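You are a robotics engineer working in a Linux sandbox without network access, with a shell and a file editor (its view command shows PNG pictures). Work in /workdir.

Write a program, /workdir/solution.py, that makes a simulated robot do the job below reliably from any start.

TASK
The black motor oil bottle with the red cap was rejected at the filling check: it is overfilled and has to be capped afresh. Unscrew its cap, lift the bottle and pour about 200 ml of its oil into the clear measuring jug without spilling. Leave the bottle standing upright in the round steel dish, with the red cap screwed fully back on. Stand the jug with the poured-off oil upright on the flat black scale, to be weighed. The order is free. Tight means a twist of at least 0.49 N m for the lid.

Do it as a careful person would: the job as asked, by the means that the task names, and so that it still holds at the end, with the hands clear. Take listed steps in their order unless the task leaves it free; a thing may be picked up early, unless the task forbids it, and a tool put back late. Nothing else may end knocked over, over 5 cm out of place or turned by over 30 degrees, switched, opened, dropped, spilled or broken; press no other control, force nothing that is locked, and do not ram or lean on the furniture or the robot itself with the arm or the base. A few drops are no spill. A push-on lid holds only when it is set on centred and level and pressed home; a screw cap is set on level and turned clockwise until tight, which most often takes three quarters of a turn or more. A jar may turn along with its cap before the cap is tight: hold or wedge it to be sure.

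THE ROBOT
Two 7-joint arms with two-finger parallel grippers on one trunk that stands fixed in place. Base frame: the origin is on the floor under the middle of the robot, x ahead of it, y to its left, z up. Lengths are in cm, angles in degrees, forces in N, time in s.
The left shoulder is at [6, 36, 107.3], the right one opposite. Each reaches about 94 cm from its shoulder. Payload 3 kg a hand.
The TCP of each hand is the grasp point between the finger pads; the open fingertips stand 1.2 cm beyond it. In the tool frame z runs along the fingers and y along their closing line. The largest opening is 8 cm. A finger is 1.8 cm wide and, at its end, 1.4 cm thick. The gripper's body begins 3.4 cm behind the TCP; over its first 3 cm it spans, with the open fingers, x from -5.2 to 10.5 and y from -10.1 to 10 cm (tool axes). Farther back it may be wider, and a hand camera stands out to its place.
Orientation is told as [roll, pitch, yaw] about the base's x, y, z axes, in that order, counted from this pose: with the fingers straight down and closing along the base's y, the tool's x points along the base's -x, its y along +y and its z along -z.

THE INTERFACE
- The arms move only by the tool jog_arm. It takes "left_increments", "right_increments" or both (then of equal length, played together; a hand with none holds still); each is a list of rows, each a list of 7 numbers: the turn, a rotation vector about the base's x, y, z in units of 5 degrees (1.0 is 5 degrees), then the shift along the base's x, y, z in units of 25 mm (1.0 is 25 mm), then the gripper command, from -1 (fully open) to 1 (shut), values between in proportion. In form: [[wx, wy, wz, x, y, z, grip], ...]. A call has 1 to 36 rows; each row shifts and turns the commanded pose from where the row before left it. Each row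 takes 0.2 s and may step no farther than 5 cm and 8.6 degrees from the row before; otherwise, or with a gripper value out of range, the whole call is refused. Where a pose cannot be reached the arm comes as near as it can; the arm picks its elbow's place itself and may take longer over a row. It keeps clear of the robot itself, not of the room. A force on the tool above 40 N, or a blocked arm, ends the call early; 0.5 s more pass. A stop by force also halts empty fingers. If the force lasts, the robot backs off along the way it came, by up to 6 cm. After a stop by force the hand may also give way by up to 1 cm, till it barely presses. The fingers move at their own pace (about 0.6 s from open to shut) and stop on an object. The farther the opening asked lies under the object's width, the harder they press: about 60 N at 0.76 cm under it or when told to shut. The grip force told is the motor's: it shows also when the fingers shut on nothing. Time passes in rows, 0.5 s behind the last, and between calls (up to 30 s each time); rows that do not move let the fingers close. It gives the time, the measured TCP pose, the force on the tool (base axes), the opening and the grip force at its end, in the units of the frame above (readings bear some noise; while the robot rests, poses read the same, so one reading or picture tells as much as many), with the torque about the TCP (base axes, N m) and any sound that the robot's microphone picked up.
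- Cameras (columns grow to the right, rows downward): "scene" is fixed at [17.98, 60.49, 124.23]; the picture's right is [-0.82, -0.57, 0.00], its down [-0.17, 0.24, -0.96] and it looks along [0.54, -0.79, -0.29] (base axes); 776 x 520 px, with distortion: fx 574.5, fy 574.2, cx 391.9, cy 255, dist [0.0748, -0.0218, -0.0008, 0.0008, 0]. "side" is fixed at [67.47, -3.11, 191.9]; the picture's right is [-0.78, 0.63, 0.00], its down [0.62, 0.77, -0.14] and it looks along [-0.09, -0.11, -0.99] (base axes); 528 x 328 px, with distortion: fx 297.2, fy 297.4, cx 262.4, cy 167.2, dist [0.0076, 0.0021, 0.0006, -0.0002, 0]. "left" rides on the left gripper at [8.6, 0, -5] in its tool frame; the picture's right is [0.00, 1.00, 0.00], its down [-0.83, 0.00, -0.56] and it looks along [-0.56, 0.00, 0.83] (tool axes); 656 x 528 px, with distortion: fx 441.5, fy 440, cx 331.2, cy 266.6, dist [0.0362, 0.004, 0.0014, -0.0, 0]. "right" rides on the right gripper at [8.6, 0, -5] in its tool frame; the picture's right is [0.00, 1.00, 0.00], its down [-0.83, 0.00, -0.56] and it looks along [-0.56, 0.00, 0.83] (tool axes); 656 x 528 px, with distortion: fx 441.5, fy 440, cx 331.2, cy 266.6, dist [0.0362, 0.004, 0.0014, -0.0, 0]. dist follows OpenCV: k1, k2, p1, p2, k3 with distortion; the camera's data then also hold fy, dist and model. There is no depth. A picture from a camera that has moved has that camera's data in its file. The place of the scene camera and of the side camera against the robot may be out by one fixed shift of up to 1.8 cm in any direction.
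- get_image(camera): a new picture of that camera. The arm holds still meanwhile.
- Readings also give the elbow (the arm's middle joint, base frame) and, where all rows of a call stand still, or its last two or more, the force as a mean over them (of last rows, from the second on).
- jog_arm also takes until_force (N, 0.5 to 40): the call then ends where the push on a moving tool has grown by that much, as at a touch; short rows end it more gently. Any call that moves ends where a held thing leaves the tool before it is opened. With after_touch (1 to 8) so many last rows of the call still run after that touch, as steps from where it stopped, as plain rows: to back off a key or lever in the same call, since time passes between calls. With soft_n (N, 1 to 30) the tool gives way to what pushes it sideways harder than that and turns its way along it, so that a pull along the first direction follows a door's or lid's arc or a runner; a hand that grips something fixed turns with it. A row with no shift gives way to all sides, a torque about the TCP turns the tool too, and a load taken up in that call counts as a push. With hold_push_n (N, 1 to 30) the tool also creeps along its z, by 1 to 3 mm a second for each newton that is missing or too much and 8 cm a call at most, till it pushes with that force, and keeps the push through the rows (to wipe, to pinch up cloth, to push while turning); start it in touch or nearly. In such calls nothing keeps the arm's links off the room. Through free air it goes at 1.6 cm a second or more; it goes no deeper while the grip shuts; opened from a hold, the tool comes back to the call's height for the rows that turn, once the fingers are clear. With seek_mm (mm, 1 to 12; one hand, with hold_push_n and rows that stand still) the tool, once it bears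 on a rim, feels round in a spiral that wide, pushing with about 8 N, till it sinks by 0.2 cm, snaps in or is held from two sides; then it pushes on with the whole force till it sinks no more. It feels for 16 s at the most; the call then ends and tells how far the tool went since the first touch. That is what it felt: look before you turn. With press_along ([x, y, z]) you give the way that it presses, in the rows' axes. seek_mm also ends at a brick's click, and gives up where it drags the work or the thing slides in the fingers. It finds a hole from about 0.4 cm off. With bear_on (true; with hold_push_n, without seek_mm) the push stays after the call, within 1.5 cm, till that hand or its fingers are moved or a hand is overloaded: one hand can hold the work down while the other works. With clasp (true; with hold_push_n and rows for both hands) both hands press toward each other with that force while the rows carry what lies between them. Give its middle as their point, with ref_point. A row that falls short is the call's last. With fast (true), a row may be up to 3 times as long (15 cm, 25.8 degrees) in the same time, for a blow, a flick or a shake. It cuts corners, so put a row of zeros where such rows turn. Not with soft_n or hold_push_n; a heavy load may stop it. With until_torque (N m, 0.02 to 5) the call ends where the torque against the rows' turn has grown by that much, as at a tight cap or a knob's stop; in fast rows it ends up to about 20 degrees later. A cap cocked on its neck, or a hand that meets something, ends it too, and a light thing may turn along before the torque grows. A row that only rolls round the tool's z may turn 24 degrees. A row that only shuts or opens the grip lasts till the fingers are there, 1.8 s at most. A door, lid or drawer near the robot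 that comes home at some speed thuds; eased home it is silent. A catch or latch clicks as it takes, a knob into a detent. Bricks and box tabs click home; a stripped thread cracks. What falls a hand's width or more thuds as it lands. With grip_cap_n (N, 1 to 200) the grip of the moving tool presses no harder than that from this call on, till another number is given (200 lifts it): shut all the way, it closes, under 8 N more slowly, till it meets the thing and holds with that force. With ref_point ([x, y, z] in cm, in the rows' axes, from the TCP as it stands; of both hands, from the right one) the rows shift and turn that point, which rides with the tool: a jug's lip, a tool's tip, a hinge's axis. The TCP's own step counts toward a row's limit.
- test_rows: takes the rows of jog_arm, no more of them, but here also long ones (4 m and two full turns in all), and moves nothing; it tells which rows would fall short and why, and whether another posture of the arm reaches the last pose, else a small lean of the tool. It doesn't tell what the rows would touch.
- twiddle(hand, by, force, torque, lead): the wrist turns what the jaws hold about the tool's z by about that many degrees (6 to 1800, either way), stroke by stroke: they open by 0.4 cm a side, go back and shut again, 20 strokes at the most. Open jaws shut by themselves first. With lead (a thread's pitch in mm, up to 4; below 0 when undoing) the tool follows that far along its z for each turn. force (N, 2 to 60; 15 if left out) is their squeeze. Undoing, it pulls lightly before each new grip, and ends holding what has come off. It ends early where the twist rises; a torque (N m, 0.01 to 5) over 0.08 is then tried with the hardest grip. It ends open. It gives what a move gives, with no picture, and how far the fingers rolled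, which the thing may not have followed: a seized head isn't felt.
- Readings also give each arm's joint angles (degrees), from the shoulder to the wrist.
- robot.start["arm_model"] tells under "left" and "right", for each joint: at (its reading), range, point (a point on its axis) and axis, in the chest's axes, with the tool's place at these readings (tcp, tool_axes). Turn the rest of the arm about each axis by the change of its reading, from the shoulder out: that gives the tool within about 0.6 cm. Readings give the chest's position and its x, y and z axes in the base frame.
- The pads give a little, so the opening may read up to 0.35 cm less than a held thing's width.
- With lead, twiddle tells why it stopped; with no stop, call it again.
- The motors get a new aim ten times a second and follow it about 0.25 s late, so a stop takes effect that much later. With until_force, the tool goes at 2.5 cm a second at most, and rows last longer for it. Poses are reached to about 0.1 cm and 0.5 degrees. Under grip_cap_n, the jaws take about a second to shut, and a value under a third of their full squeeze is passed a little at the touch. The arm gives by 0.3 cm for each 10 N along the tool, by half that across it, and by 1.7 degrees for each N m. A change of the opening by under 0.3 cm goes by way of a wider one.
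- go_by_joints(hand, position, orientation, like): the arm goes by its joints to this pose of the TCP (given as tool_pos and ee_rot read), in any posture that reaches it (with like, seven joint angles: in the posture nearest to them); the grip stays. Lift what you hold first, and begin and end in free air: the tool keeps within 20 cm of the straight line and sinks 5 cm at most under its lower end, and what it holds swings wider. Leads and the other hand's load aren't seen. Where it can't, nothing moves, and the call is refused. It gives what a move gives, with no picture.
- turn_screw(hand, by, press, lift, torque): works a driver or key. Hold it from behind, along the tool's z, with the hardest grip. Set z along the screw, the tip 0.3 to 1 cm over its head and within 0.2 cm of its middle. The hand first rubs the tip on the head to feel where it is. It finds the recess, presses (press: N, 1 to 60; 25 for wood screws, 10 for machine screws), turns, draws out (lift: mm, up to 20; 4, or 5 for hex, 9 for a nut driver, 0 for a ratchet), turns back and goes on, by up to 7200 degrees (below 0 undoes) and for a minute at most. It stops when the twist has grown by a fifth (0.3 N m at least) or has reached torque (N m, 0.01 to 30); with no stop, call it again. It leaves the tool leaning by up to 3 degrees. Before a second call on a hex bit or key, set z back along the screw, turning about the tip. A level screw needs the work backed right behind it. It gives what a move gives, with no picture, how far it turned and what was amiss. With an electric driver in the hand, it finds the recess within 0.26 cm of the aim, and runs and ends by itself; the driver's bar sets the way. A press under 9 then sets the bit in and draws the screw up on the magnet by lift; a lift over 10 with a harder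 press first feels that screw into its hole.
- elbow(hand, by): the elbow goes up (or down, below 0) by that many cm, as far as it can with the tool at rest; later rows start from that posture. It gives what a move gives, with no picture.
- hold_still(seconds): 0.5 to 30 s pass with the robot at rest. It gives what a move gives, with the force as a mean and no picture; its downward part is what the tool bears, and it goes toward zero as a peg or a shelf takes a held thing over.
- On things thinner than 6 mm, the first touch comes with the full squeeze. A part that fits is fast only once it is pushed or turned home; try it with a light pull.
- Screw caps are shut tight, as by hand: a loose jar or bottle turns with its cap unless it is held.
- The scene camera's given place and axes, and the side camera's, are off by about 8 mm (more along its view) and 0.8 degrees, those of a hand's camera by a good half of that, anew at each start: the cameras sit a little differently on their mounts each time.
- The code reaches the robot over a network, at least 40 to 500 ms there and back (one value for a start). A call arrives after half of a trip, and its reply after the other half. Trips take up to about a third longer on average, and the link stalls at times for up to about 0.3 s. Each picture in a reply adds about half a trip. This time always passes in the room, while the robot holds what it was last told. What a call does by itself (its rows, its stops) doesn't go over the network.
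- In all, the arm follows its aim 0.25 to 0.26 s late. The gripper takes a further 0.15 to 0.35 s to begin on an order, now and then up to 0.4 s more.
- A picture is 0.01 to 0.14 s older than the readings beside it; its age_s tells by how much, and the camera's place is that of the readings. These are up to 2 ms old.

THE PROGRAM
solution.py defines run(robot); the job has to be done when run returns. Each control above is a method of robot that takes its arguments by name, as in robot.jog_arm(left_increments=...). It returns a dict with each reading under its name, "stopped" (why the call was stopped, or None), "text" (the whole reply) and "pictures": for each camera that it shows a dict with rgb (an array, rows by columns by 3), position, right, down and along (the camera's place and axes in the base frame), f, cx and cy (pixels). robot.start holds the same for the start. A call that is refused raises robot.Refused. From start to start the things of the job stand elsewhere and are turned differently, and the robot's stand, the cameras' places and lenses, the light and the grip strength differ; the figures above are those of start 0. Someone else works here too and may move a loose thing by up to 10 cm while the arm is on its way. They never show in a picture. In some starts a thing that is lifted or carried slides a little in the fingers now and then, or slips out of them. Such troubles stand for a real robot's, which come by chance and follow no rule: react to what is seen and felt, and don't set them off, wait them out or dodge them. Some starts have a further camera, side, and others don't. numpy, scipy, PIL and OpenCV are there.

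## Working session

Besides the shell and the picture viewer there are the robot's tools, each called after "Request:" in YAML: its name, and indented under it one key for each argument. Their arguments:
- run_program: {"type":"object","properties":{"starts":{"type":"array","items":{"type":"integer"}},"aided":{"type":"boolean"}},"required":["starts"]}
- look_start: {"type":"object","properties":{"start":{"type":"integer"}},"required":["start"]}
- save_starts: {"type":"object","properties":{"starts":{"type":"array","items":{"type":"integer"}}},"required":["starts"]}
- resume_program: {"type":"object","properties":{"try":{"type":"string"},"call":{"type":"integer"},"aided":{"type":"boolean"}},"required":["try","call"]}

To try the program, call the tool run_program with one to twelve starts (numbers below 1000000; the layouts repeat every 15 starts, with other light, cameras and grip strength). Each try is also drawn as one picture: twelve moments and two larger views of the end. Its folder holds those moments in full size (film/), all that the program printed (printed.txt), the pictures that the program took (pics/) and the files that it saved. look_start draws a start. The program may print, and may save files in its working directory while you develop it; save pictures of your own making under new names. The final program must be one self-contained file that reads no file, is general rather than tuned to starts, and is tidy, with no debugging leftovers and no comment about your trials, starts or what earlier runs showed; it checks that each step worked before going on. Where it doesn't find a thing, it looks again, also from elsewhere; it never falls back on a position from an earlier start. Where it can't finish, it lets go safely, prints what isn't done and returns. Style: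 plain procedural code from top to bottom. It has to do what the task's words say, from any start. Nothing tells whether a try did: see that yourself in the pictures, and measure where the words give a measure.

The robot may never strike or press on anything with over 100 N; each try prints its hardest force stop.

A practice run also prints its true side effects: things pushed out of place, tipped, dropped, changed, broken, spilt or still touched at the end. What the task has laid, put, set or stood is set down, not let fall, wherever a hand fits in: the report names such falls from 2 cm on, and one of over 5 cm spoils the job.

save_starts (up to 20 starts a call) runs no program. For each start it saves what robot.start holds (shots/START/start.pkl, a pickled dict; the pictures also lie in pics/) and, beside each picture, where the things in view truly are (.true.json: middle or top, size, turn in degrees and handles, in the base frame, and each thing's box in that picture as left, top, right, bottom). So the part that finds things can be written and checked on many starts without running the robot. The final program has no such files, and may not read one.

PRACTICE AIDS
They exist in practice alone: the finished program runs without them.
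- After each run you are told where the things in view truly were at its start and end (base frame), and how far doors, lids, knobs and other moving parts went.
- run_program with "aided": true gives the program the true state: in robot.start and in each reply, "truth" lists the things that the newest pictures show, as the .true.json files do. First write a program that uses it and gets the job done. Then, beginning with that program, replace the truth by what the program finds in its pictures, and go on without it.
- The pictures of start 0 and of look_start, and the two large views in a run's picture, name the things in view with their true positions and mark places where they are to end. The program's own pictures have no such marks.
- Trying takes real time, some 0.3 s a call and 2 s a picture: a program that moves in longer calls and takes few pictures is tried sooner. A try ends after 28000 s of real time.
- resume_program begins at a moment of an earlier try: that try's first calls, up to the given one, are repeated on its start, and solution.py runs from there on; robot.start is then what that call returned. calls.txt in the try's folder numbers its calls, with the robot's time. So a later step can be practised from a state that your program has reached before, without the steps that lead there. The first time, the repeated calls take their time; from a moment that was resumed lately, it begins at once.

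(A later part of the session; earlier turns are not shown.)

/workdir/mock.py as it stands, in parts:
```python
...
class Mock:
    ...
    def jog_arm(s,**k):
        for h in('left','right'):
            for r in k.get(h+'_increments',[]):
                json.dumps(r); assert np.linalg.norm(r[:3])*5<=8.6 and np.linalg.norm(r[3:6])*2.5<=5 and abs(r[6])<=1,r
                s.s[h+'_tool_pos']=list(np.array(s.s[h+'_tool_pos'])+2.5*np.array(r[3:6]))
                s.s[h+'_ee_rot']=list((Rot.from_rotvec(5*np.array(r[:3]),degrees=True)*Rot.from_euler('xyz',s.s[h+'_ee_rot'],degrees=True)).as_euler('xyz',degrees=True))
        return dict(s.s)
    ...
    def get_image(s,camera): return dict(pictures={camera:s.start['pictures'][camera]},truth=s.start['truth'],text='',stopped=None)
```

Request:
resume_program:
  try: "024_start128"
  call: 96
  aided: true

```text
start 128: the program ran to its end; ended at 208 s after 9 calls; force stops 0; side effects: oil bottle is still touched; oil bottle/cap is still touched; picture: runs/025_start128/film.png
truly, at the start (base frame, cm): motor oil bottle middle [72.0, 0.0, 92.9], turned 0.0 degrees; measuring jug middle [67.9, -28.1, 87.2], turned 95.0 degrees; parts dish top [67.6, 22.2, 81.4], turned 69.0 degrees; parts scale pan top [71.8, 0.0, 81.8], turned -90.0 degrees; lid middle [72.0, 0.0, 103.3], turned 0.0 degrees; steel parts dish middle [67.6, 22.2, 82.1], turned 69.0 degrees
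truly, at the end (base frame, cm): motor oil bottle middle [70.9, 0.2, 92.9], turned -1.0 degrees; measuring jug middle [67.9, -28.1, 87.2], turned 95.0 degrees; parts dish top [67.6, 22.2, 81.4], turned 69.0 degrees; parts scale pan top [71.8, 0.0, 81.8], turned -90.0 degrees; lid middle [64.5, 43.2, 83.7], turned -90.0 degrees; parts scale middle [70.0, 0.0, 80.9], turned -90.0 degrees; parts scale tare button middle [61.4, -5.5, 81.9], slid to -0.0 (shut 0.0, open 0.2); steel parts dish middle [67.6, 22.2, 82.1], turned 69.0 degrees; gearbox cover middle [89.7, -1.1, 80.7], turned -86.0 degrees; long engine bolt middle [88.9, 49.0, 80.8], turned -80.0 degrees; battery pack latch middle [89.5, 10.0, 83.1], turned to -0.0 degrees (shut 0.0, open 14.0); used spark plug middle [89.0, 34.9, 81.0], turned -102.0 degrees; new spark plug middle [89.0, 29.7, 81.0], turned -82.0 degrees; battery pack middle [95.0, 10.0, 82.2], turned -90.0 degrees; wire brush middle [98.0, 40.0, 82.0], turned -87.0 degrees; blue rag middle [91.6, 20.8, 80.3], its own corners [[84.4, 26.4, 80.3], [86.4, 13.6, 80.3], [99.0, 15.2, 80.5], [97.1, 28.0, 80.4]], 100% lying open
truly, parts that move: parts scale tare button slides from 0 (shut) to 2 (open) mm: -0 at the start, -0 to -0 on the way, -0 at the end; battery pack latch turns from 0 (shut) to 14 (open) degrees: -0 at the start, -0 to -0 on the way, -0 at the end
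held [65.88, 43.2, 81.39] 3.79 66.4 [-0.4, 0.4, 0.1] lid [65.9, 43.2, 81.1] 1 
open1 [65.88, 43.2, 81.39] 4.4 0.0 [-0.5, -0.6, 0.1] lid [65.6, 43.2, 81.2] 3 
open2 [65.88, 43.2, 81.39] 5.2 0.1 [1.5, 0.0, 0.5] lid [65.2, 43.2, 81.2] 3 
open3 [65.88, 43.2, 81.39] 6.78 0.1 [-1.0, -0.6, 0.9] lid [64.4, 43.2, 81.2] 3 
down [65.95, 43.2, 81.34] 6.82 0.9 [-2.9, -0.4, 8.5] lid [64.5, 43.2, 81.1] 2 
up [65.92, 43.19, 83.87] 6.8 0.0 [0.8, 0.4, -0.3] lid [64.5, 43.2, 83.7] 3 
still [65.92, 43.18, 83.87] 6.8 0.0 [0.2, -1.0, -0.5] lid [64.5, 43.2, 83.7] 3
```

```bash
cd /workdir; cp v/final_020.py solution.py
```

```text
(no output)
```

```bash
cd /workdir; cat > e9.py <<'EOF'
import numpy as np
def run(robot):
    g = [1.0]
    def show(tag, r):
        T = {t["name"]: t for t in r.get("truth") or []}; l = T.get("lid", {})
        print(tag, r["left_tool_pos"], r["left_opening"], r["left_grasp_force"], r["left_contact_force"], "lid", l.get("centre"), l.get("tilt"), (r["stopped"] or "")[18:60])
    def go(tag, z=0, n=1, opening=None, w=(0, 0, 0), **k):
        if opening is not None: g[0] = 1 - opening / 4
        r = robot.jog_arm(left_increments=[[w[0] / 5, w[1] / 5, w[2] / 5, 0, 0, z / 2.5, g[0]]] * n, **k)
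        if tag: show(tag, r)
        return r
    def probe(tag):
        a = go("", opening=5.2); b = go(tag, opening=6.8)
        x = [[t["centre"] for t in r["truth"] if t["name"] == "lid"][0] for r in (a, b)]
        go("", opening=5.2)
        return np.linalg.norm(np.subtract(*x)) < 0.3
    robot.get_image(camera="left")
    go("soft", n=3, grip_cap_n=20); go("softer", n=3, grip_cap_n=4); go("", opening=4.45, grip_cap_n=200)
    if probe("after relax"): return
    go("lean", n=10, w=(2, 0, 0), z=0.02); go("back", n=10, w=(-2, 0, 0), z=-0.02)
    if probe("after lean"): return
    go("lean", n=10, w=(-2, 0, 0), z=0.02); go("back", n=10, w=(2, 0, 0), z=-0.02)
    if probe("after other lean"): return
    go("press", z=-0.1, n=5, until_force=25); go("spin", n=6, w=(0, 0, 5)); go("", n=6, w=(0, 0, -5)); go("", z=0.1, n=2)
    if probe("after spin"): return
    go("", opening=0, grip_cap_n=5); go("soft shut", n=4); go("", opening=4.45, grip_cap_n=200)
    if probe("after soft shut"): return
EOF
cp e9.py solution.py
```

```text
(no output)
```

Request:
resume_program:
  try: "024_start128"
  call: 96
  aided: true

```text
start 128: the program ran to its end; ended at 215 s after 12 calls; force stops 0; side effects: oil bottle is still touched; picture: runs/026_start128/film.png
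truly, at the start (base frame, cm): motor oil bottle middle [72.0, 0.0, 92.9], turned 0.0 degrees; measuring jug middle [67.9, -28.1, 87.2], turned 95.0 degrees; parts dish top [67.6, 22.2, 81.4], turned 69.0 degrees; parts scale pan top [71.8, 0.0, 81.8], turned -90.0 degrees; lid middle [72.0, 0.0, 103.3], turned 0.0 degrees; steel parts dish middle [67.6, 22.2, 82.1], turned 69.0 degrees
truly, at the end (base frame, cm): motor oil bottle middle [70.9, 0.2, 92.9], turned -1.0 degrees; measuring jug middle [67.9, -28.1, 87.2], turned 95.0 degrees; parts dish top [67.6, 22.2, 81.4], turned 69.0 degrees; parts scale pan top [71.8, 0.0, 81.8], turned -90.0 degrees; lid middle [65.6, 44.3, 81.1], turned -81.0 degrees; parts scale middle [70.0, 0.0, 80.9], turned -90.0 degrees; parts scale tare button middle [61.4, -5.5, 81.9], slid to -0.0 (shut 0.0, open 0.2); steel parts dish middle [67.6, 22.2, 82.1], turned 69.0 degrees; long engine bolt middle [88.9, 49.0, 80.8], turned -80.0 degrees; gearbox cover middle [89.7, -1.1, 80.7], turned -86.0 degrees; battery pack latch middle [89.5, 10.0, 83.1], turned to -0.0 degrees (shut 0.0, open 14.0); used spark plug middle [89.0, 34.9, 81.0], turned -102.0 degrees; new spark plug middle [89.0, 29.7, 81.0], turned -82.0 degrees; battery pack middle [95.0, 10.0, 82.2], turned -90.0 degrees; wire brush middle [98.0, 40.0, 82.0], turned -87.0 degrees; blue rag middle [91.6, 20.8, 80.3], its own corners [[84.4, 26.4, 80.3], [86.4, 13.6, 80.3], [99.0, 15.2, 80.5], [97.1, 28.0, 80.4]], 100% lying open
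truly, parts that move: parts scale tare button slides from 0 (shut) to 2 (open) mm: -0 at the start, -0 to -0 on the way, -0 at the end; battery pack latch turns from 0 (shut) to 14 (open) degrees: -0 at the start, -0 to -0 on the way, -0 at the end
soft [65.88, 43.2, 81.39] 3.84 21.5 [0.3, 0.2, -0.6] lid [65.9, 43.2, 81.1] 1 
softer [65.88, 43.2, 81.39] 3.84 7.4 [0.3, 0.1, 0.3] lid [65.9, 43.2, 81.1] 1 
after relax [65.88, 43.2, 81.39] 6.86 0.1 [-0.5, 0.3, 0.1] lid [64.4, 43.2, 81.2] 2 
lean [65.84, 43.24, 81.67] 5.23 0.1 [-0.7, -0.2, 1.3] lid [65.3, 43.2, 81.8] 23 
back [65.87, 43.29, 81.42] 5.23 0.1 [0.3, -0.8, -0.3] lid [65.6, 44.3, 81.1] 0 
after lean [65.88, 43.27, 81.42] 6.87 0.0 [0.9, -0.5, 0.1] lid [65.6, 44.3, 81.1] 0
```

```bash
cd /workdir; cp v/final_020.py solution.py
```

```text
(no output)
```

```bash
cd /workdir; for r in "255 274" "281 300" "355 372" "429 448"; do set -- $r; awk -v a=$1 -v b=$2 '$1>=a-1 && $1<=b { if ($1>=a) printf "%s:%s %.1f | ", $1,substr($4,1,4),$2-t; t=$2 }' runs/024_start128/calls.txt; echo; echo; done; awk '$1>=606 && $1<=645 { printf "%s:%s %.1f | ", $1,substr($4,1,4),$2-t; t=$2 }' runs/024_start128/calls.txt
```

```text
255:get_ 0.2 | 256:jog_ 3.0 | 257:jog_ 1.7 | 258:jog_ 1.3 | 259:hold 1.7 | 260:jog_ 1.7 | 261:jog_ 6.7 | 262:jog_ 2.9 | 263:jog_ 3.7 | 264:hold 1.2 | 265:jog_ 1.3 | 266:jog_ 1.1 | 267:hold 2.7 | 268:jog_ 1.3 | 269:jog_ 2.1 | 270:jog_ 1.3 | 271:jog_ 1.7 | 272:jog_ 1.7 | 273:hold 1.2 | 274:get_ 0.2 | 

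281:get_ 0.2 | 282:jog_ 3.2 | 283:jog_ 1.3 | 284:jog_ 1.3 | 285:hold 1.7 | 286:jog_ 1.8 | 287:jog_ 6.1 | 288:hold 1.2 | 289:jog_ 1.3 | 290:jog_ 1.3 | 291:hold 2.7 | 292:jog_ 1.1 | 293:jog_ 1.9 | 294:jog_ 1.1 | 295:jog_ 2.8 | 296:jog_ 3.4 | 297:jog_ 0.8 | 298:hold 1.2 | 299:jog_ 5.5 | 300:jog_ 6.9 | 

355:get_ 0.2 | 356:jog_ 3.0 | 357:jog_ 1.8 | 358:jog_ 1.3 | 359:hold 1.7 | 360:jog_ 1.7 | 361:jog_ 1.7 | 362:hold 1.2 | 363:jog_ 1.5 | 364:jog_ 1.3 | 365:hold 2.6 | 366:jog_ 1.3 | 367:jog_ 1.9 | 368:jog_ 1.3 | 369:jog_ 2.5 | 370:jog_ 3.3 | 371:jog_ 0.9 | 372:hold 1.1 | 

429:get_ 0.2 | 430:jog_ 3.3 | 431:jog_ 1.8 | 432:jog_ 1.3 | 433:hold 1.7 | 434:jog_ 1.7 | 435:jog_ 6.0 | 436:jog_ 2.5 | 437:jog_ 3.6 | 438:hold 1.2 | 439:jog_ 1.6 | 440:jog_ 1.1 | 441:hold 2.7 | 442:jog_ 1.4 | 443:jog_ 1.9 | 444:jog_ 1.1 | 445:jog_ 1.7 | 446:jog_ 2.1 | 447:hold 1.2 | 448:get_ 0.2 | 

606:get_ 1161.2 | 607:jog_ 3.4 | 608:hold 1.2 | 609:get_ 0.1 | 610:jog_ 2.9 | 611:jog_ 0.9 | 612:hold 1.2 | 613:get_ 0.2 | 614:jog_ 4.4 | 615:jog_ 1.3 | 616:jog_ 1.3 | 617:hold 1.7 | 618:jog_ 1.2 | 619:jog_ 4.1 | 620:jog_ 2.7 | 621:hold 1.2 | 622:get_ 0.2 | 623:jog_ 2.1 | 624:hold 1.2 | 625:jog_ 0.8 | 626:hold 1.2 | 627:hold 1.2 | 628:jog_ 2.7 | 629:jog_ 0.9 | 630:hold 1.2 | 631:jog_ 4.1 | 632:jog_ 1.1 | 633:jog_ 2.6 | 634:hold 1.2 | 635:jog_ 0.9 | 636:hold 1.2 | 637:jog_ 1.2 | 638:jog_ 1.3 | 639:hold 2.7 | 640:jog_ 1.3 | 641:jog_ 2.1 | 642:jog_ 1.1 | 643:jog_ 2.1 | 644:jog_ 2.5 | 645:jog_ 0.9 | 
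```

```bash
cd /workdir && cmp solution.py v/final_020.py && echo same && wc -l solution.py
```

```text
same
984 solution.py
```

```bash
cd /workdir && cat p3.py
```

```text
# ---------------------------------------------------------------- the survey

# Spot, distance, yaw and tilt of the pictures that each hand takes of its half of the bench.
SURVEY = dict(
    right=[((74, -36, 80), 52, -45, 24), ((73, -32, 80), 52, 10, 20), ((74, -22, 80), 52, 60, 22),
           ((70, -30, 80), 50, 120, 14), ((68, -34, 80), 50, 175, 8)],
    left=[((74, 38, 80), 52, 45, 24), ((73, 26, 80), 52, -10, 20), ((76, 4, 80), 56, -60, 26),
          ((66, 8, 80), 52, -120, 12), ((68, 24, 80), 52, -175, 8)])


def survey(robot):
    """Calibrates both hand cameras and finds the jug, the dish, the scale and the bottle."""
    mounts.clear()
    for hand, stands in SURVEY.items():
        views = [look_at(robot, hand, *where) for where in stands]
        mounts[hand], bench[hand], matches = calibrate(views)
        expect(matches > 150, f"the {hand} camera shows too little of the bench")
        views = [remount(view, mounts[hand]) for view in views]
        middle = np.r_[np.mean([where[0][:2] for where in stands], axis=0), bench[hand], 0]
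        if hand == "right":
            places["jug"] = middle
            find(robot, hand, JUG, views, (20, 34))
            travel(robot, hand, PARK[hand], DOWN)
        else:
            places["dish"], places["scale"] = middle + [0, 12, 0, 0], middle - [0, 15, 0, 0]
            find(robot, hand, DISH, views, (20, 34))
            scale = find(robot, hand, SCALE, views, (18, 22))
            places["bottle"] = search(views, CAP, scale + [0, 0, SCALE_HEIGHT, 0], (22, 22))[0]


# ---------------------------------------------------------------- the bottle in the right hand

HOLD_HEIGHT, HOLD_SHORT = 10.0, 2.6    # the grip: above the bottle's foot, short of its middle
CAP_REACH = 74.0                       # how far from its shoulder the left hand can work a cap


def side_hold(bottle):
    axes = turn("z", bottle[3]) @ LEVEL
    return bottle[:3] + HOLD_HEIGHT * UP - HOLD_SHORT * axes[:, 2], axes


def take_bottle(robot):
    """Grips the standing bottle from the side while the left camera watches; tells what its top is."""
    top = find_bottle(robot)
    bottle = places["bottle"]
    hold, axes = side_hold(bottle)
    if pose("right")[1][2, 2] < -0.5:
        repose(robot, [48, -15, 114], [0, 90, 180], [64, 26, -14, 131, -125, 71, -15])
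    if np.linalg.norm(pose("right")[0] - hold) > 10:
        travel(robot, "right", np.r_[(hold - 16 * axes[:, 2])[:2], pose("right")[0][2]], axes)
        travel(robot, "right", hold - 16 * axes[:, 2], axes)
    arrive(robot, "right", hold - 6.5 * axes[:, 2], axes)
    confirm(look(robot, "left"), top, bottle)
    move(robot, "right", hold, axes, step=0.5, until_force=4)
    expect(apart(pose("right")[0], hold) < 0.8, "the right hand has met something in its way")
    confirm(look(robot, "left"), top, bottle)
    grasp(robot, "right", BOTTLE, bottle, BOTTLE_WIDTH - 0.2)
    return top


def find_scale(robot):
    """Finds the scale anew from the left, clear of the right arm."""
    find(robot, "left", SCALE, [look_at(robot, "left", places["scale"][:3], 52, -75, 38)])
    withdraw(robot, "left")


def pan():
    """The middle of the scale's pan."""
    scale = places["scale"]
    return scale[:3] + PAN_OFFSET * heading(scale[3]) + SCALE_HEIGHT * UP


def stand_bottle(robot):
    """Stands the bottle on the scale, where the left hand reaches its cap."""
    toward = heading(bearing(SHOULDER["left"] - pan()))
    place = np.r_[pan() + toward * np.clip(apart(pan(), SHOULDER["left"]) - CAP_REACH, 0, 6), 0]
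    bring(robot, "right", *side_hold(place))
    set_down(robot, "right", *side_hold(place))
    places["bottle"] = place
    let_go(robot, "right")


def sight_top(robot, top):
    """Looks closely, from two sides, at the cap or mouth of the bottle that the right hand holds."""
    guess = places["bottle"]
    for distance, yaws in ((17, (-105, -60)), (26, (-90, -45))):
        views = [look_at(robot, "left", guess[:3] + 21 * UP, distance, guess[3] + yaw, 40) for yaw in yaws]
        place, scores = search(views, top, guess, (3, 3), loose=(0, 1, 2))
        note("sight", top, place, scores)
        if scores.mean() > top["trusted"] and abs(place[2] - guess[2]) < 1:
            places["bottle"] = place
            return place
    raise Trouble(f"the {top['name']} is not to be seen")


# ---------------------------------------------------------------- the cap in the left hand

def cap_hold(model, place):
    return body(model, place).mean(0) + 0.25 * UP


def take_cap(robot, model, place, axes, approach=3):
    """Grips the cap, on the bottle or loose, after a last look whether it is still there."""
    hold = cap_hold(model, place)
    arrive(robot, "left", hold - approach * axes[:, 2], axes)
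    confirm(look(robot, "left"), model, place)
    move(robot, "left", hold, axes, step=0.6, until_force=4)
    expect(np.linalg.norm(pose("left")[0] - hold) < 0.6, "the left hand has met something in its way")
    grasp(robot, "left", model, place, 2 * CAP_RADIUS - 0.15)


def cap_spot():
    """Where the loose cap's middle is to lie: left of the scale, or left of the dish if that is in the way."""
    spot = places["scale"] + [-4, 22, CAP_HEIGHT / 2, 0]
    if apart(spot, places["dish"]) < 20:
        spot[1] = places["dish"][1] + 21
    return spot


def lay_cap(robot, lean=0):
    """Lays the cap on its spot; from a leaning hand it comes down on its edge and tips on."""
    hold, axes = cap_hold(CAP_FLAT, cap_spot()) + (UP if lean else 0), downward(-90, lean)
    load = loads["left"]
    load.update(rest=(hold, axes))
    bring(robot, "left", hold, axes)
    set_down(robot, "left", hold, axes)
    let_go(robot, "left")
    if fingers(robot, "left", 0) > 1:
        loads["left"] = dict(load, lifted=True)
        raise Trouble("the cap has clung to a finger")
    grips["left"] = -1.0


def open_bottle(robot):
    """Takes hold of the bottle and, if its cap is on, unscrews the cap and lays it down."""
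    top = take_bottle(robot)
    if apart(places["bottle"], SHOULDER["left"]) > CAP_REACH + 0.7:
        lift(robot, "right", 1.5 + max(pan()[2] - places["bottle"][2], 0), 6.4)
        stand_bottle(robot)
        take_bottle(robot)
    if top is CAP:
        take_cap(robot, CAP, sight_top(robot, CAP), DOWN)
        for _ in range(3):
            now.update(robot.twiddle(hand="left", by=-540, force=40, torque=2, lead=-3))
            if "come off" in str(now["stopped"]):
                break
        expect(holds("left") and "come off" in str(now["stopped"]), "the cap has not come off")
        travel(robot, "left", pose("left")[0] + 3 * UP, step=0.5, until_force=8)
        loads["left"].update(lifted=True, clear=pose("left")[0][2], weight=0)
        lay_cap(robot)


def sight_cap(robot, guess):
    """Looks at the loose cap from two sides; tells which of its sides is up, or None if it is not there."""
    views = [look_at(robot, "left", guess, 30, yaw, 25) for yaw in (-100, -25)]
    x, y = search(views, CAP_FLAT, guess, (11, 11), loose=(0, 1, 2))[0][:2]
    z = support("left", (x, y))
    flat, flat_scores = search(views, CAP_FLAT, [x, y, z + CAP_HEIGHT / 2, 0], (2, 2))
    side, side_scores = search(views, CAP_ON_SIDE, [x, y, z + CAP_RADIUS, 0], (2, 2))
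    note("flat", None, flat, flat_scores)
    note("side", None, side, side_scores)
    if max(flat_scores.mean(), side_scores.mean()) < CAP["trusted"]:
        return None
    places["cap"] = flat if flat_scores.mean() > side_scores.mean() else side
    return "wall" if places["cap"] is side else "hollow" if shows_hollow(views, flat) else "top"


def seek_cap(robot):
    """Looks along the bench for the place that is most like the cap."""
    found = []
    for y in (50, 25, 0):
        middle = places["scale"] + [0, y, 2, 0]
        found.append(search([look_at(robot, "left", middle, 44, -90, 12)], CAP_FLAT, middle, (13, 14)))
        note("seek", None, *found[-1])
    return max(found, key=lambda fit: fit[1][0])[0]


def room(yaw):
    """How much room the left hand has when it reaches down to the loose cap at this yaw."""
    cap = places["cap"][:3]
    hand = np.vstack(HAND) @ downward(yaw).T + cap
    gaps = [outside(hand, tall) - 11 for tall in (places["jug"], pose("right")[0])]
    for low in (body(DISH, places["dish"]), body(SCALE, places["scale"])):
        if low[:, 2].max() > cap[2] - 0.5:
            gaps += [np.sign(outside(low, cap)) * outside(low, cap + y * heading(yaw + 90)) - 1 for y in (-3.5, 3.5)]
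    return min(gaps)


def roomiest():
    return max(range(-180, 1, 15), key=room)


def pick_cap(robot, model, yaw, lean, z):
    """Picks the loose cap up and raises it to this height."""
    expect(room(yaw) > 0, "there is no room to pick the cap up")
    grips["left"] = -0.4
    take_cap(robot, model, places["cap"], downward(yaw, lean), approach=5)
    lift(robot, "left", z - pose("left")[0][2], 0)


def fetch_cap(robot):
    """Gets a stray cap back on its spot with its top up, tipping it by a quarter turn at a time."""
    low = bench["left"] + DISH_HEIGHT + 5
    for _ in range(7):
        up = sight_cap(robot, cap_spot()) or sight_cap(robot, seek_cap(robot))
        expect(up, "the cap is not to be seen")
        if up == "wall":
            pick_cap(robot, CAP_ON_SIDE, wrap(places["cap"][3] + 90, 180) - 90, 0, low)
            lay_cap(robot, 55)
        elif apart(places["cap"], cap_spot()) > 4:
            pick_cap(robot, CAP_FLAT, roomiest(), 0, low)
            lay_cap(robot)
        elif up == "hollow":
            pick_cap(robot, CAP_FLAT, -90, -23, low)
            lay_cap(robot, 55)
        else:
            return
    raise Trouble("the cap does not stay top up")


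def ready_cap(robot):
    """Makes sure that the cap lies ready to be picked up; the bottle is held aside if it has to be fetched."""
    rise(robot, "left", 114)
    if sight_cap(robot, cap_spot()) != "top" or room(roomiest()) <= 0:
        rise(robot, "left", 114)
        find(robot, "left", DISH)
        lift(robot, "right", 18, 6.4)
        bring(robot, "right", SHOULDER["right"] + [62, 2, 0], turn("z", -30) @ LEVEL)
        fetch_cap(robot)
        withdraw(robot, "left")
        stand_bottle(robot)
        take_bottle(robot)
    rise(robot, "left", 114)


# ---------------------------------------------------------------- pouring

LIP = np.array([11.7, 1.6, 2.65])    # the bottle's lower lip in the right tool's axes
DRY_TILT = 55                        # nothing runs out up to this tilt
YIELD = 0.38                         # N of oil that run out for each further degree
ENOUGH = PORTION - 0.18              # the rest runs out while the bottle is tipped back


def tip(robot, tilt, height=None):
    """Tips the bottle with its lip over the jug, and lower the more it is tipped."""
    jug = places["jug"]
    yaw = bearing(jug[:3] - SHOULDER["right"]) - 33
    axes = turn("xz", [tilt, yaw]) @ LEVEL
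    height = height or np.interp(tilt, [DRY_TILT, 68, 74], [19, 15, 6])
    lip = jug[:3] + (JUG_HEIGHT + height) * UP + 2.4 * heading(yaw + 90) - 0.9 * heading(yaw)
    carry(robot, "right", lip - axes @ LIP, axes)


def aim(robot):
    """Brings the lip down over the jug, with the left camera watching where the jug stands."""
    jug = places["jug"]
    tip(robot, DRY_TILT)
    if "full" not in oil:
        oil.update(full=weigh(robot, "right", 25), tilt=75.0)
    confirm(look_at(robot, "left", jug[:3] + 5 * UP, 54, bearing(jug[:2] - [68, 30]), 74), JUG, jug, slack=2.5)
    tip(robot, 68)
    tip(robot, 74)
    confirm(look(robot, "left"), JUG, jug, slack=2.5)
    note("lever", None, [now["right_moment"] @ pose("right")[1][:, 2]], None)
    expect(abs(now["right_moment"] @ pose("right")[1][:, 2]) < 0.33, "the bottle has slid in the fingers")


def run_oil(robot, poured):
    """Tips on in ever smaller steps until the wrist's smoothed readings tell that enough has run out."""
    try:
        while poured < ENOUGH:
            step = np.clip(0.3 * (PORTION - poured) / YIELD, 0.15, 1.0)
            expect(oil["tilt"] < 100, "no more oil runs out of the bottle")
            oil["tilt"] += step
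            tip(robot, oil["tilt"])
            poured += YIELD * step
            poured += 0.35 * (oil["full"] - weigh(robot, "right", 1.5) - poured)
            note("pour", None, [oil["tilt"], oil["full"] + now["right_mean force"][2], poured], None)
    finally:
        tip(robot, 72, 7)
        weigh(robot, "right", 1.5)
        tip(robot, 68)
        tip(robot, DRY_TILT)


def pour(robot):
    """Pours off the portion, and stands the bottle back on the scale."""
    if not holds("right"):
        find(robot, "right", JUG)
        withdraw(robot, "right")
        open_bottle(robot)
    withdraw(robot, "left")
    lift(robot, "right", 18, 6.4)
    poured = oil["full"] - weigh(robot, "right", 20) if "full" in oil else 0
    while poured < ENOUGH:
        aim(robot)
        run_oil(robot, poured)
        poured = oil["full"] - weigh(robot, "right", 20)
        note("poured", None, [oil["full"], poured, poured / OIL_WEIGHT], None)
    oil["poured"] = poured
    withdraw(robot, "left")
    find_scale(robot)
    stand_bottle(robot)


# ---------------------------------------------------------------- capping

TIGHT = 0.7    # N m


def wrist_room():
    """How far the left hand can still turn clockwise."""
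    return now["left_joint angles"][6] - WRIST_RANGE[0]


def set_cap_on(robot):
    """Fetches the cap and sets it level on the neck, feeling for the neck if it lands on the rim."""
    seat = cap_hold(CAP, sight_top(robot, MOUTH))
    axes = downward(bearing(seat - SHOULDER["left"]) + 105)
    travel(robot, "left", np.r_[places["cap"][:2], pose("left")[0][2]], downward(roomiest()))
    pick_cap(robot, CAP_FLAT, roomiest(), 0, seat[2] + 3.5)
    bring(robot, "left", seat, axes)
    arrive(robot, "left", seat + 3.5 * UP, axes)
    for force in (4, 7):
        if pose("left")[0][2] > seat[2] + 1.15:
            move(robot, "left", seat - UP, axes, step=0.2, until_force=force)
            note("touch", None, pose("left")[0] - seat, None)
    if pose("left")[0][2] > seat[2] + 1.15:
        jog(robot, "left", [(STILL, STILL)] * 5, hold_push_n=8, seek_mm=5)
        note("seek", None, pose("left")[0] - seat, None)
    expect(pose("left")[0][2] < seat[2] + 1.15, "the cap has not slid over the neck")
    loads["left"].update(lifted=False, rest=pose("left"))


def tighten(robot):
    """Turns the cap clockwise till it has run down its thread, then bit by bit till it is tight."""
    turned = 0
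    for _ in range(4):
        free = wrist_room()
        stopped = jog(robot, "left", [(-8.5 * UP, STILL)] * int((free - 30) / 8.5), hold_push_n=5, until_torque=0.2)
        turned += free - wrist_room()
        if stopped:
            break
        ease_open(robot, "left", loads["left"]["width"])
        jog(robot, "left", [(8 * UP, STILL)] * 25)
        fingers(robot, "left", 0)
    expect(turned > 150, "the cap has jammed on its thread")
    twists = [0, 0]
    while np.mean(twists[-2:]) < TIGHT and wrist_room() > 3 and len(twists) < 45:
        jog(robot, "left", [(-(2 if twists[-1] < 0.5 else 1) * UP, STILL)])
        twists.append(abs(now["left_moment"][2]))
    note("tight", None, [turned, *pose("left")[0], len(twists), *twists[-3:]], None)
    expect(np.mean(twists[-2:]) > TIGHT - 0.1, "the cap has not come tight")
    jog(robot, "left", [(2 * UP, STILL)] * 2)


def recap(robot):
    """Screws the cap on while the right hand holds the bottle; a cap that sits badly is taken off first."""
    open_bottle(robot)
    ready_cap(robot)
    set_cap_on(robot)
    tighten(robot)
    let_go(robot, "left")
    let_go(robot, "right")


# ---------------------------------------------------------------- putting away

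def bottle_to_dish(robot):
    """Carries the capped bottle by its cap into the dish."""
    withdraw(robot, "right")
    rise(robot, "left", 114)
    dish = find(robot, "left", DISH)
    expect(find_bottle(robot) is CAP, "the cap is not on the bottle")
    bottle = places["bottle"]
    take_cap(robot, CAP, bottle, downward(bottle[3] - 90))
    position, axes = pose("left")
    loads["left"].update(thing=BOTTLE, shape=(body(BOTTLE, bottle) - position) @ axes)
    lift(robot, "left", bench["left"] + DISH_HEIGHT + 1.3 - bottle[2], 6.4)
    floor = dish[:3] + (DISH_FLOOR + position[2] - bottle[2]) * UP
    bring(robot, "left", floor, axes)
    confirm(look(robot, "left"), DISH, dish)
    high = set_down(robot, "left", floor, axes)
    note("dish down", None, [high], None)
    expect(abs(high) < 0.8, "the bottle has not come down on the dish's floor")
    places["bottle"] = np.r_[dish[:2], dish[2] + DISH_FLOOR, bottle[3]]
    let_go(robot, "left")
    expect(find_bottle(robot) is CAP and apart(places["bottle"], dish) < 2, "the bottle does not stand in the dish")


def rim_hold(foot, side):
    """The pose that pinches the jug's wall on the side with this bearing."""
    return (foot[:3] + (JUG_RADIUS - 0.2) * heading(side) + (JUG_HEIGHT - 1.5) * UP,
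            turn("xz", [-JUG_TAPER, side - 90]) @ DOWN)


def on_scale(jug):
    return outside(body(SCALE, places["scale"]), jug) < -4


def carry_jug(robot):
    """Carries the jug by its rim onto the scale."""
    places["jug"][2] = support("right", places["jug"])
    find(robot, "right", JUG)
    jug = find(robot, "right", JUG, [look_at(robot, "right", places["jug"][:3] + 7 * UP, 38, 70, 16)])
    side = min((wrap(jug[3] + d - 150) + 150 for d in (*range(60, 121, 5), *range(240, 301, 5))),
               key=lambda side: abs(side - 150))
    hold, axes = rim_hold(jug, side)
    grips["right"] = 0.1
    arrive(robot, "right", hold - 6 * axes[:, 2], axes)
    confirm(look(robot, "right"), JUG, jug)
    travel(robot, "right", hold, axes, step=0.5, until_force=4)
    grasp(robot, "right", JUG, jug, 0.5)
    lift(robot, "right", pan()[2] + 1.7 - jug[2], JUG_WEIGHT + oil["poured"])
    hold, axes = rim_hold(pan(), 205)
    bring(robot, "right", hold, axes)
    confirm(look_at(robot, "left", places["scale"][:3], 52, -75, 38), SCALE, places["scale"])
    high = set_down(robot, "right", hold, axes)
    note("jug down", None, [high], None)
    expect(abs(high) < 0.9, "the jug has not come down on the scale")
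    places["jug"] = np.r_[pan(), jug[3] + 205 - side]
    let_go(robot, "right")


def jug_to_scale(robot):
    """Stands the jug on the scale, takes the hand off and looks whether it stands there."""
    find_scale(robot)
    if not on_scale(places["jug"]):
        carry_jug(robot)
    withdraw(robot, "right")
    jug = find(robot, "left", JUG_ON_SCALE, [look_at(robot, "left", pan() + 7 * UP, 45, -75, 42)])
    expect(on_scale(jug), "the jug does not stand on the scale")
    withdraw(robot, "left")


# ---------------------------------------------------------------- the job

def clear_hand(robot, hand):
    """Stands back what the hand carries, or notes where it was lost; then opens and withdraws the hand."""
    now.update(robot.hold_still(seconds=0.5))
    load = loads[hand]
    if load and load["lifted"]:
        if now[hand + "_opening"] > 0.12:
            load["width"] = now[hand + "_opening"]
            bring(robot, hand, *load["rest"])
            set_down(robot, hand, *load["rest"])
        else:
            position, axes = pose(hand)
            spot = position + axes @ load["shape"].mean(0)
            places[load["thing"]["name"]] = np.r_[spot[:2], support(hand, spot), 0]
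    if load:
        let_go(robot, hand)
    withdraw(robot, hand)
    fingers(robot, hand, 8)


def attempt(step, robot, *arguments):
    """Runs a step; tells whether it has worked."""
    try:
        step(robot, *arguments)
        return True
    except (Trouble, robot.Refused) as trouble:
        print(f"{step.__name__}: {trouble}")
        note("TROUBLE " + str(trouble), None, [], None)
        return False


def clear_hands(robot):
    for hand in ("left", "right"):
        for _ in range(3):
            if attempt(clear_hand, robot, hand):
                break


STEPS = ((survey, "find the things"), (open_bottle, "unscrew the cap"), (pour, "pour 200 ml into the jug"),
         (recap, "screw the cap back on"), (bottle_to_dish, "stand the bottle in the dish"),
         (jug_to_scale, "stand the jug on the scale"))


def run(robot):
    now.update(robot.start)
    for number, (step, _) in enumerate(STEPS):
        for _ in range(5):
            if attempt(step, robot):
                break
            clear_hands(robot)
        else:
            print(f"Not done: {', '.join(words for _, words in STEPS[number:])}.")
            return
    print(f"Done: about {oil['poured'] / OIL_WEIGHT:.0f} ml poured.")
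```

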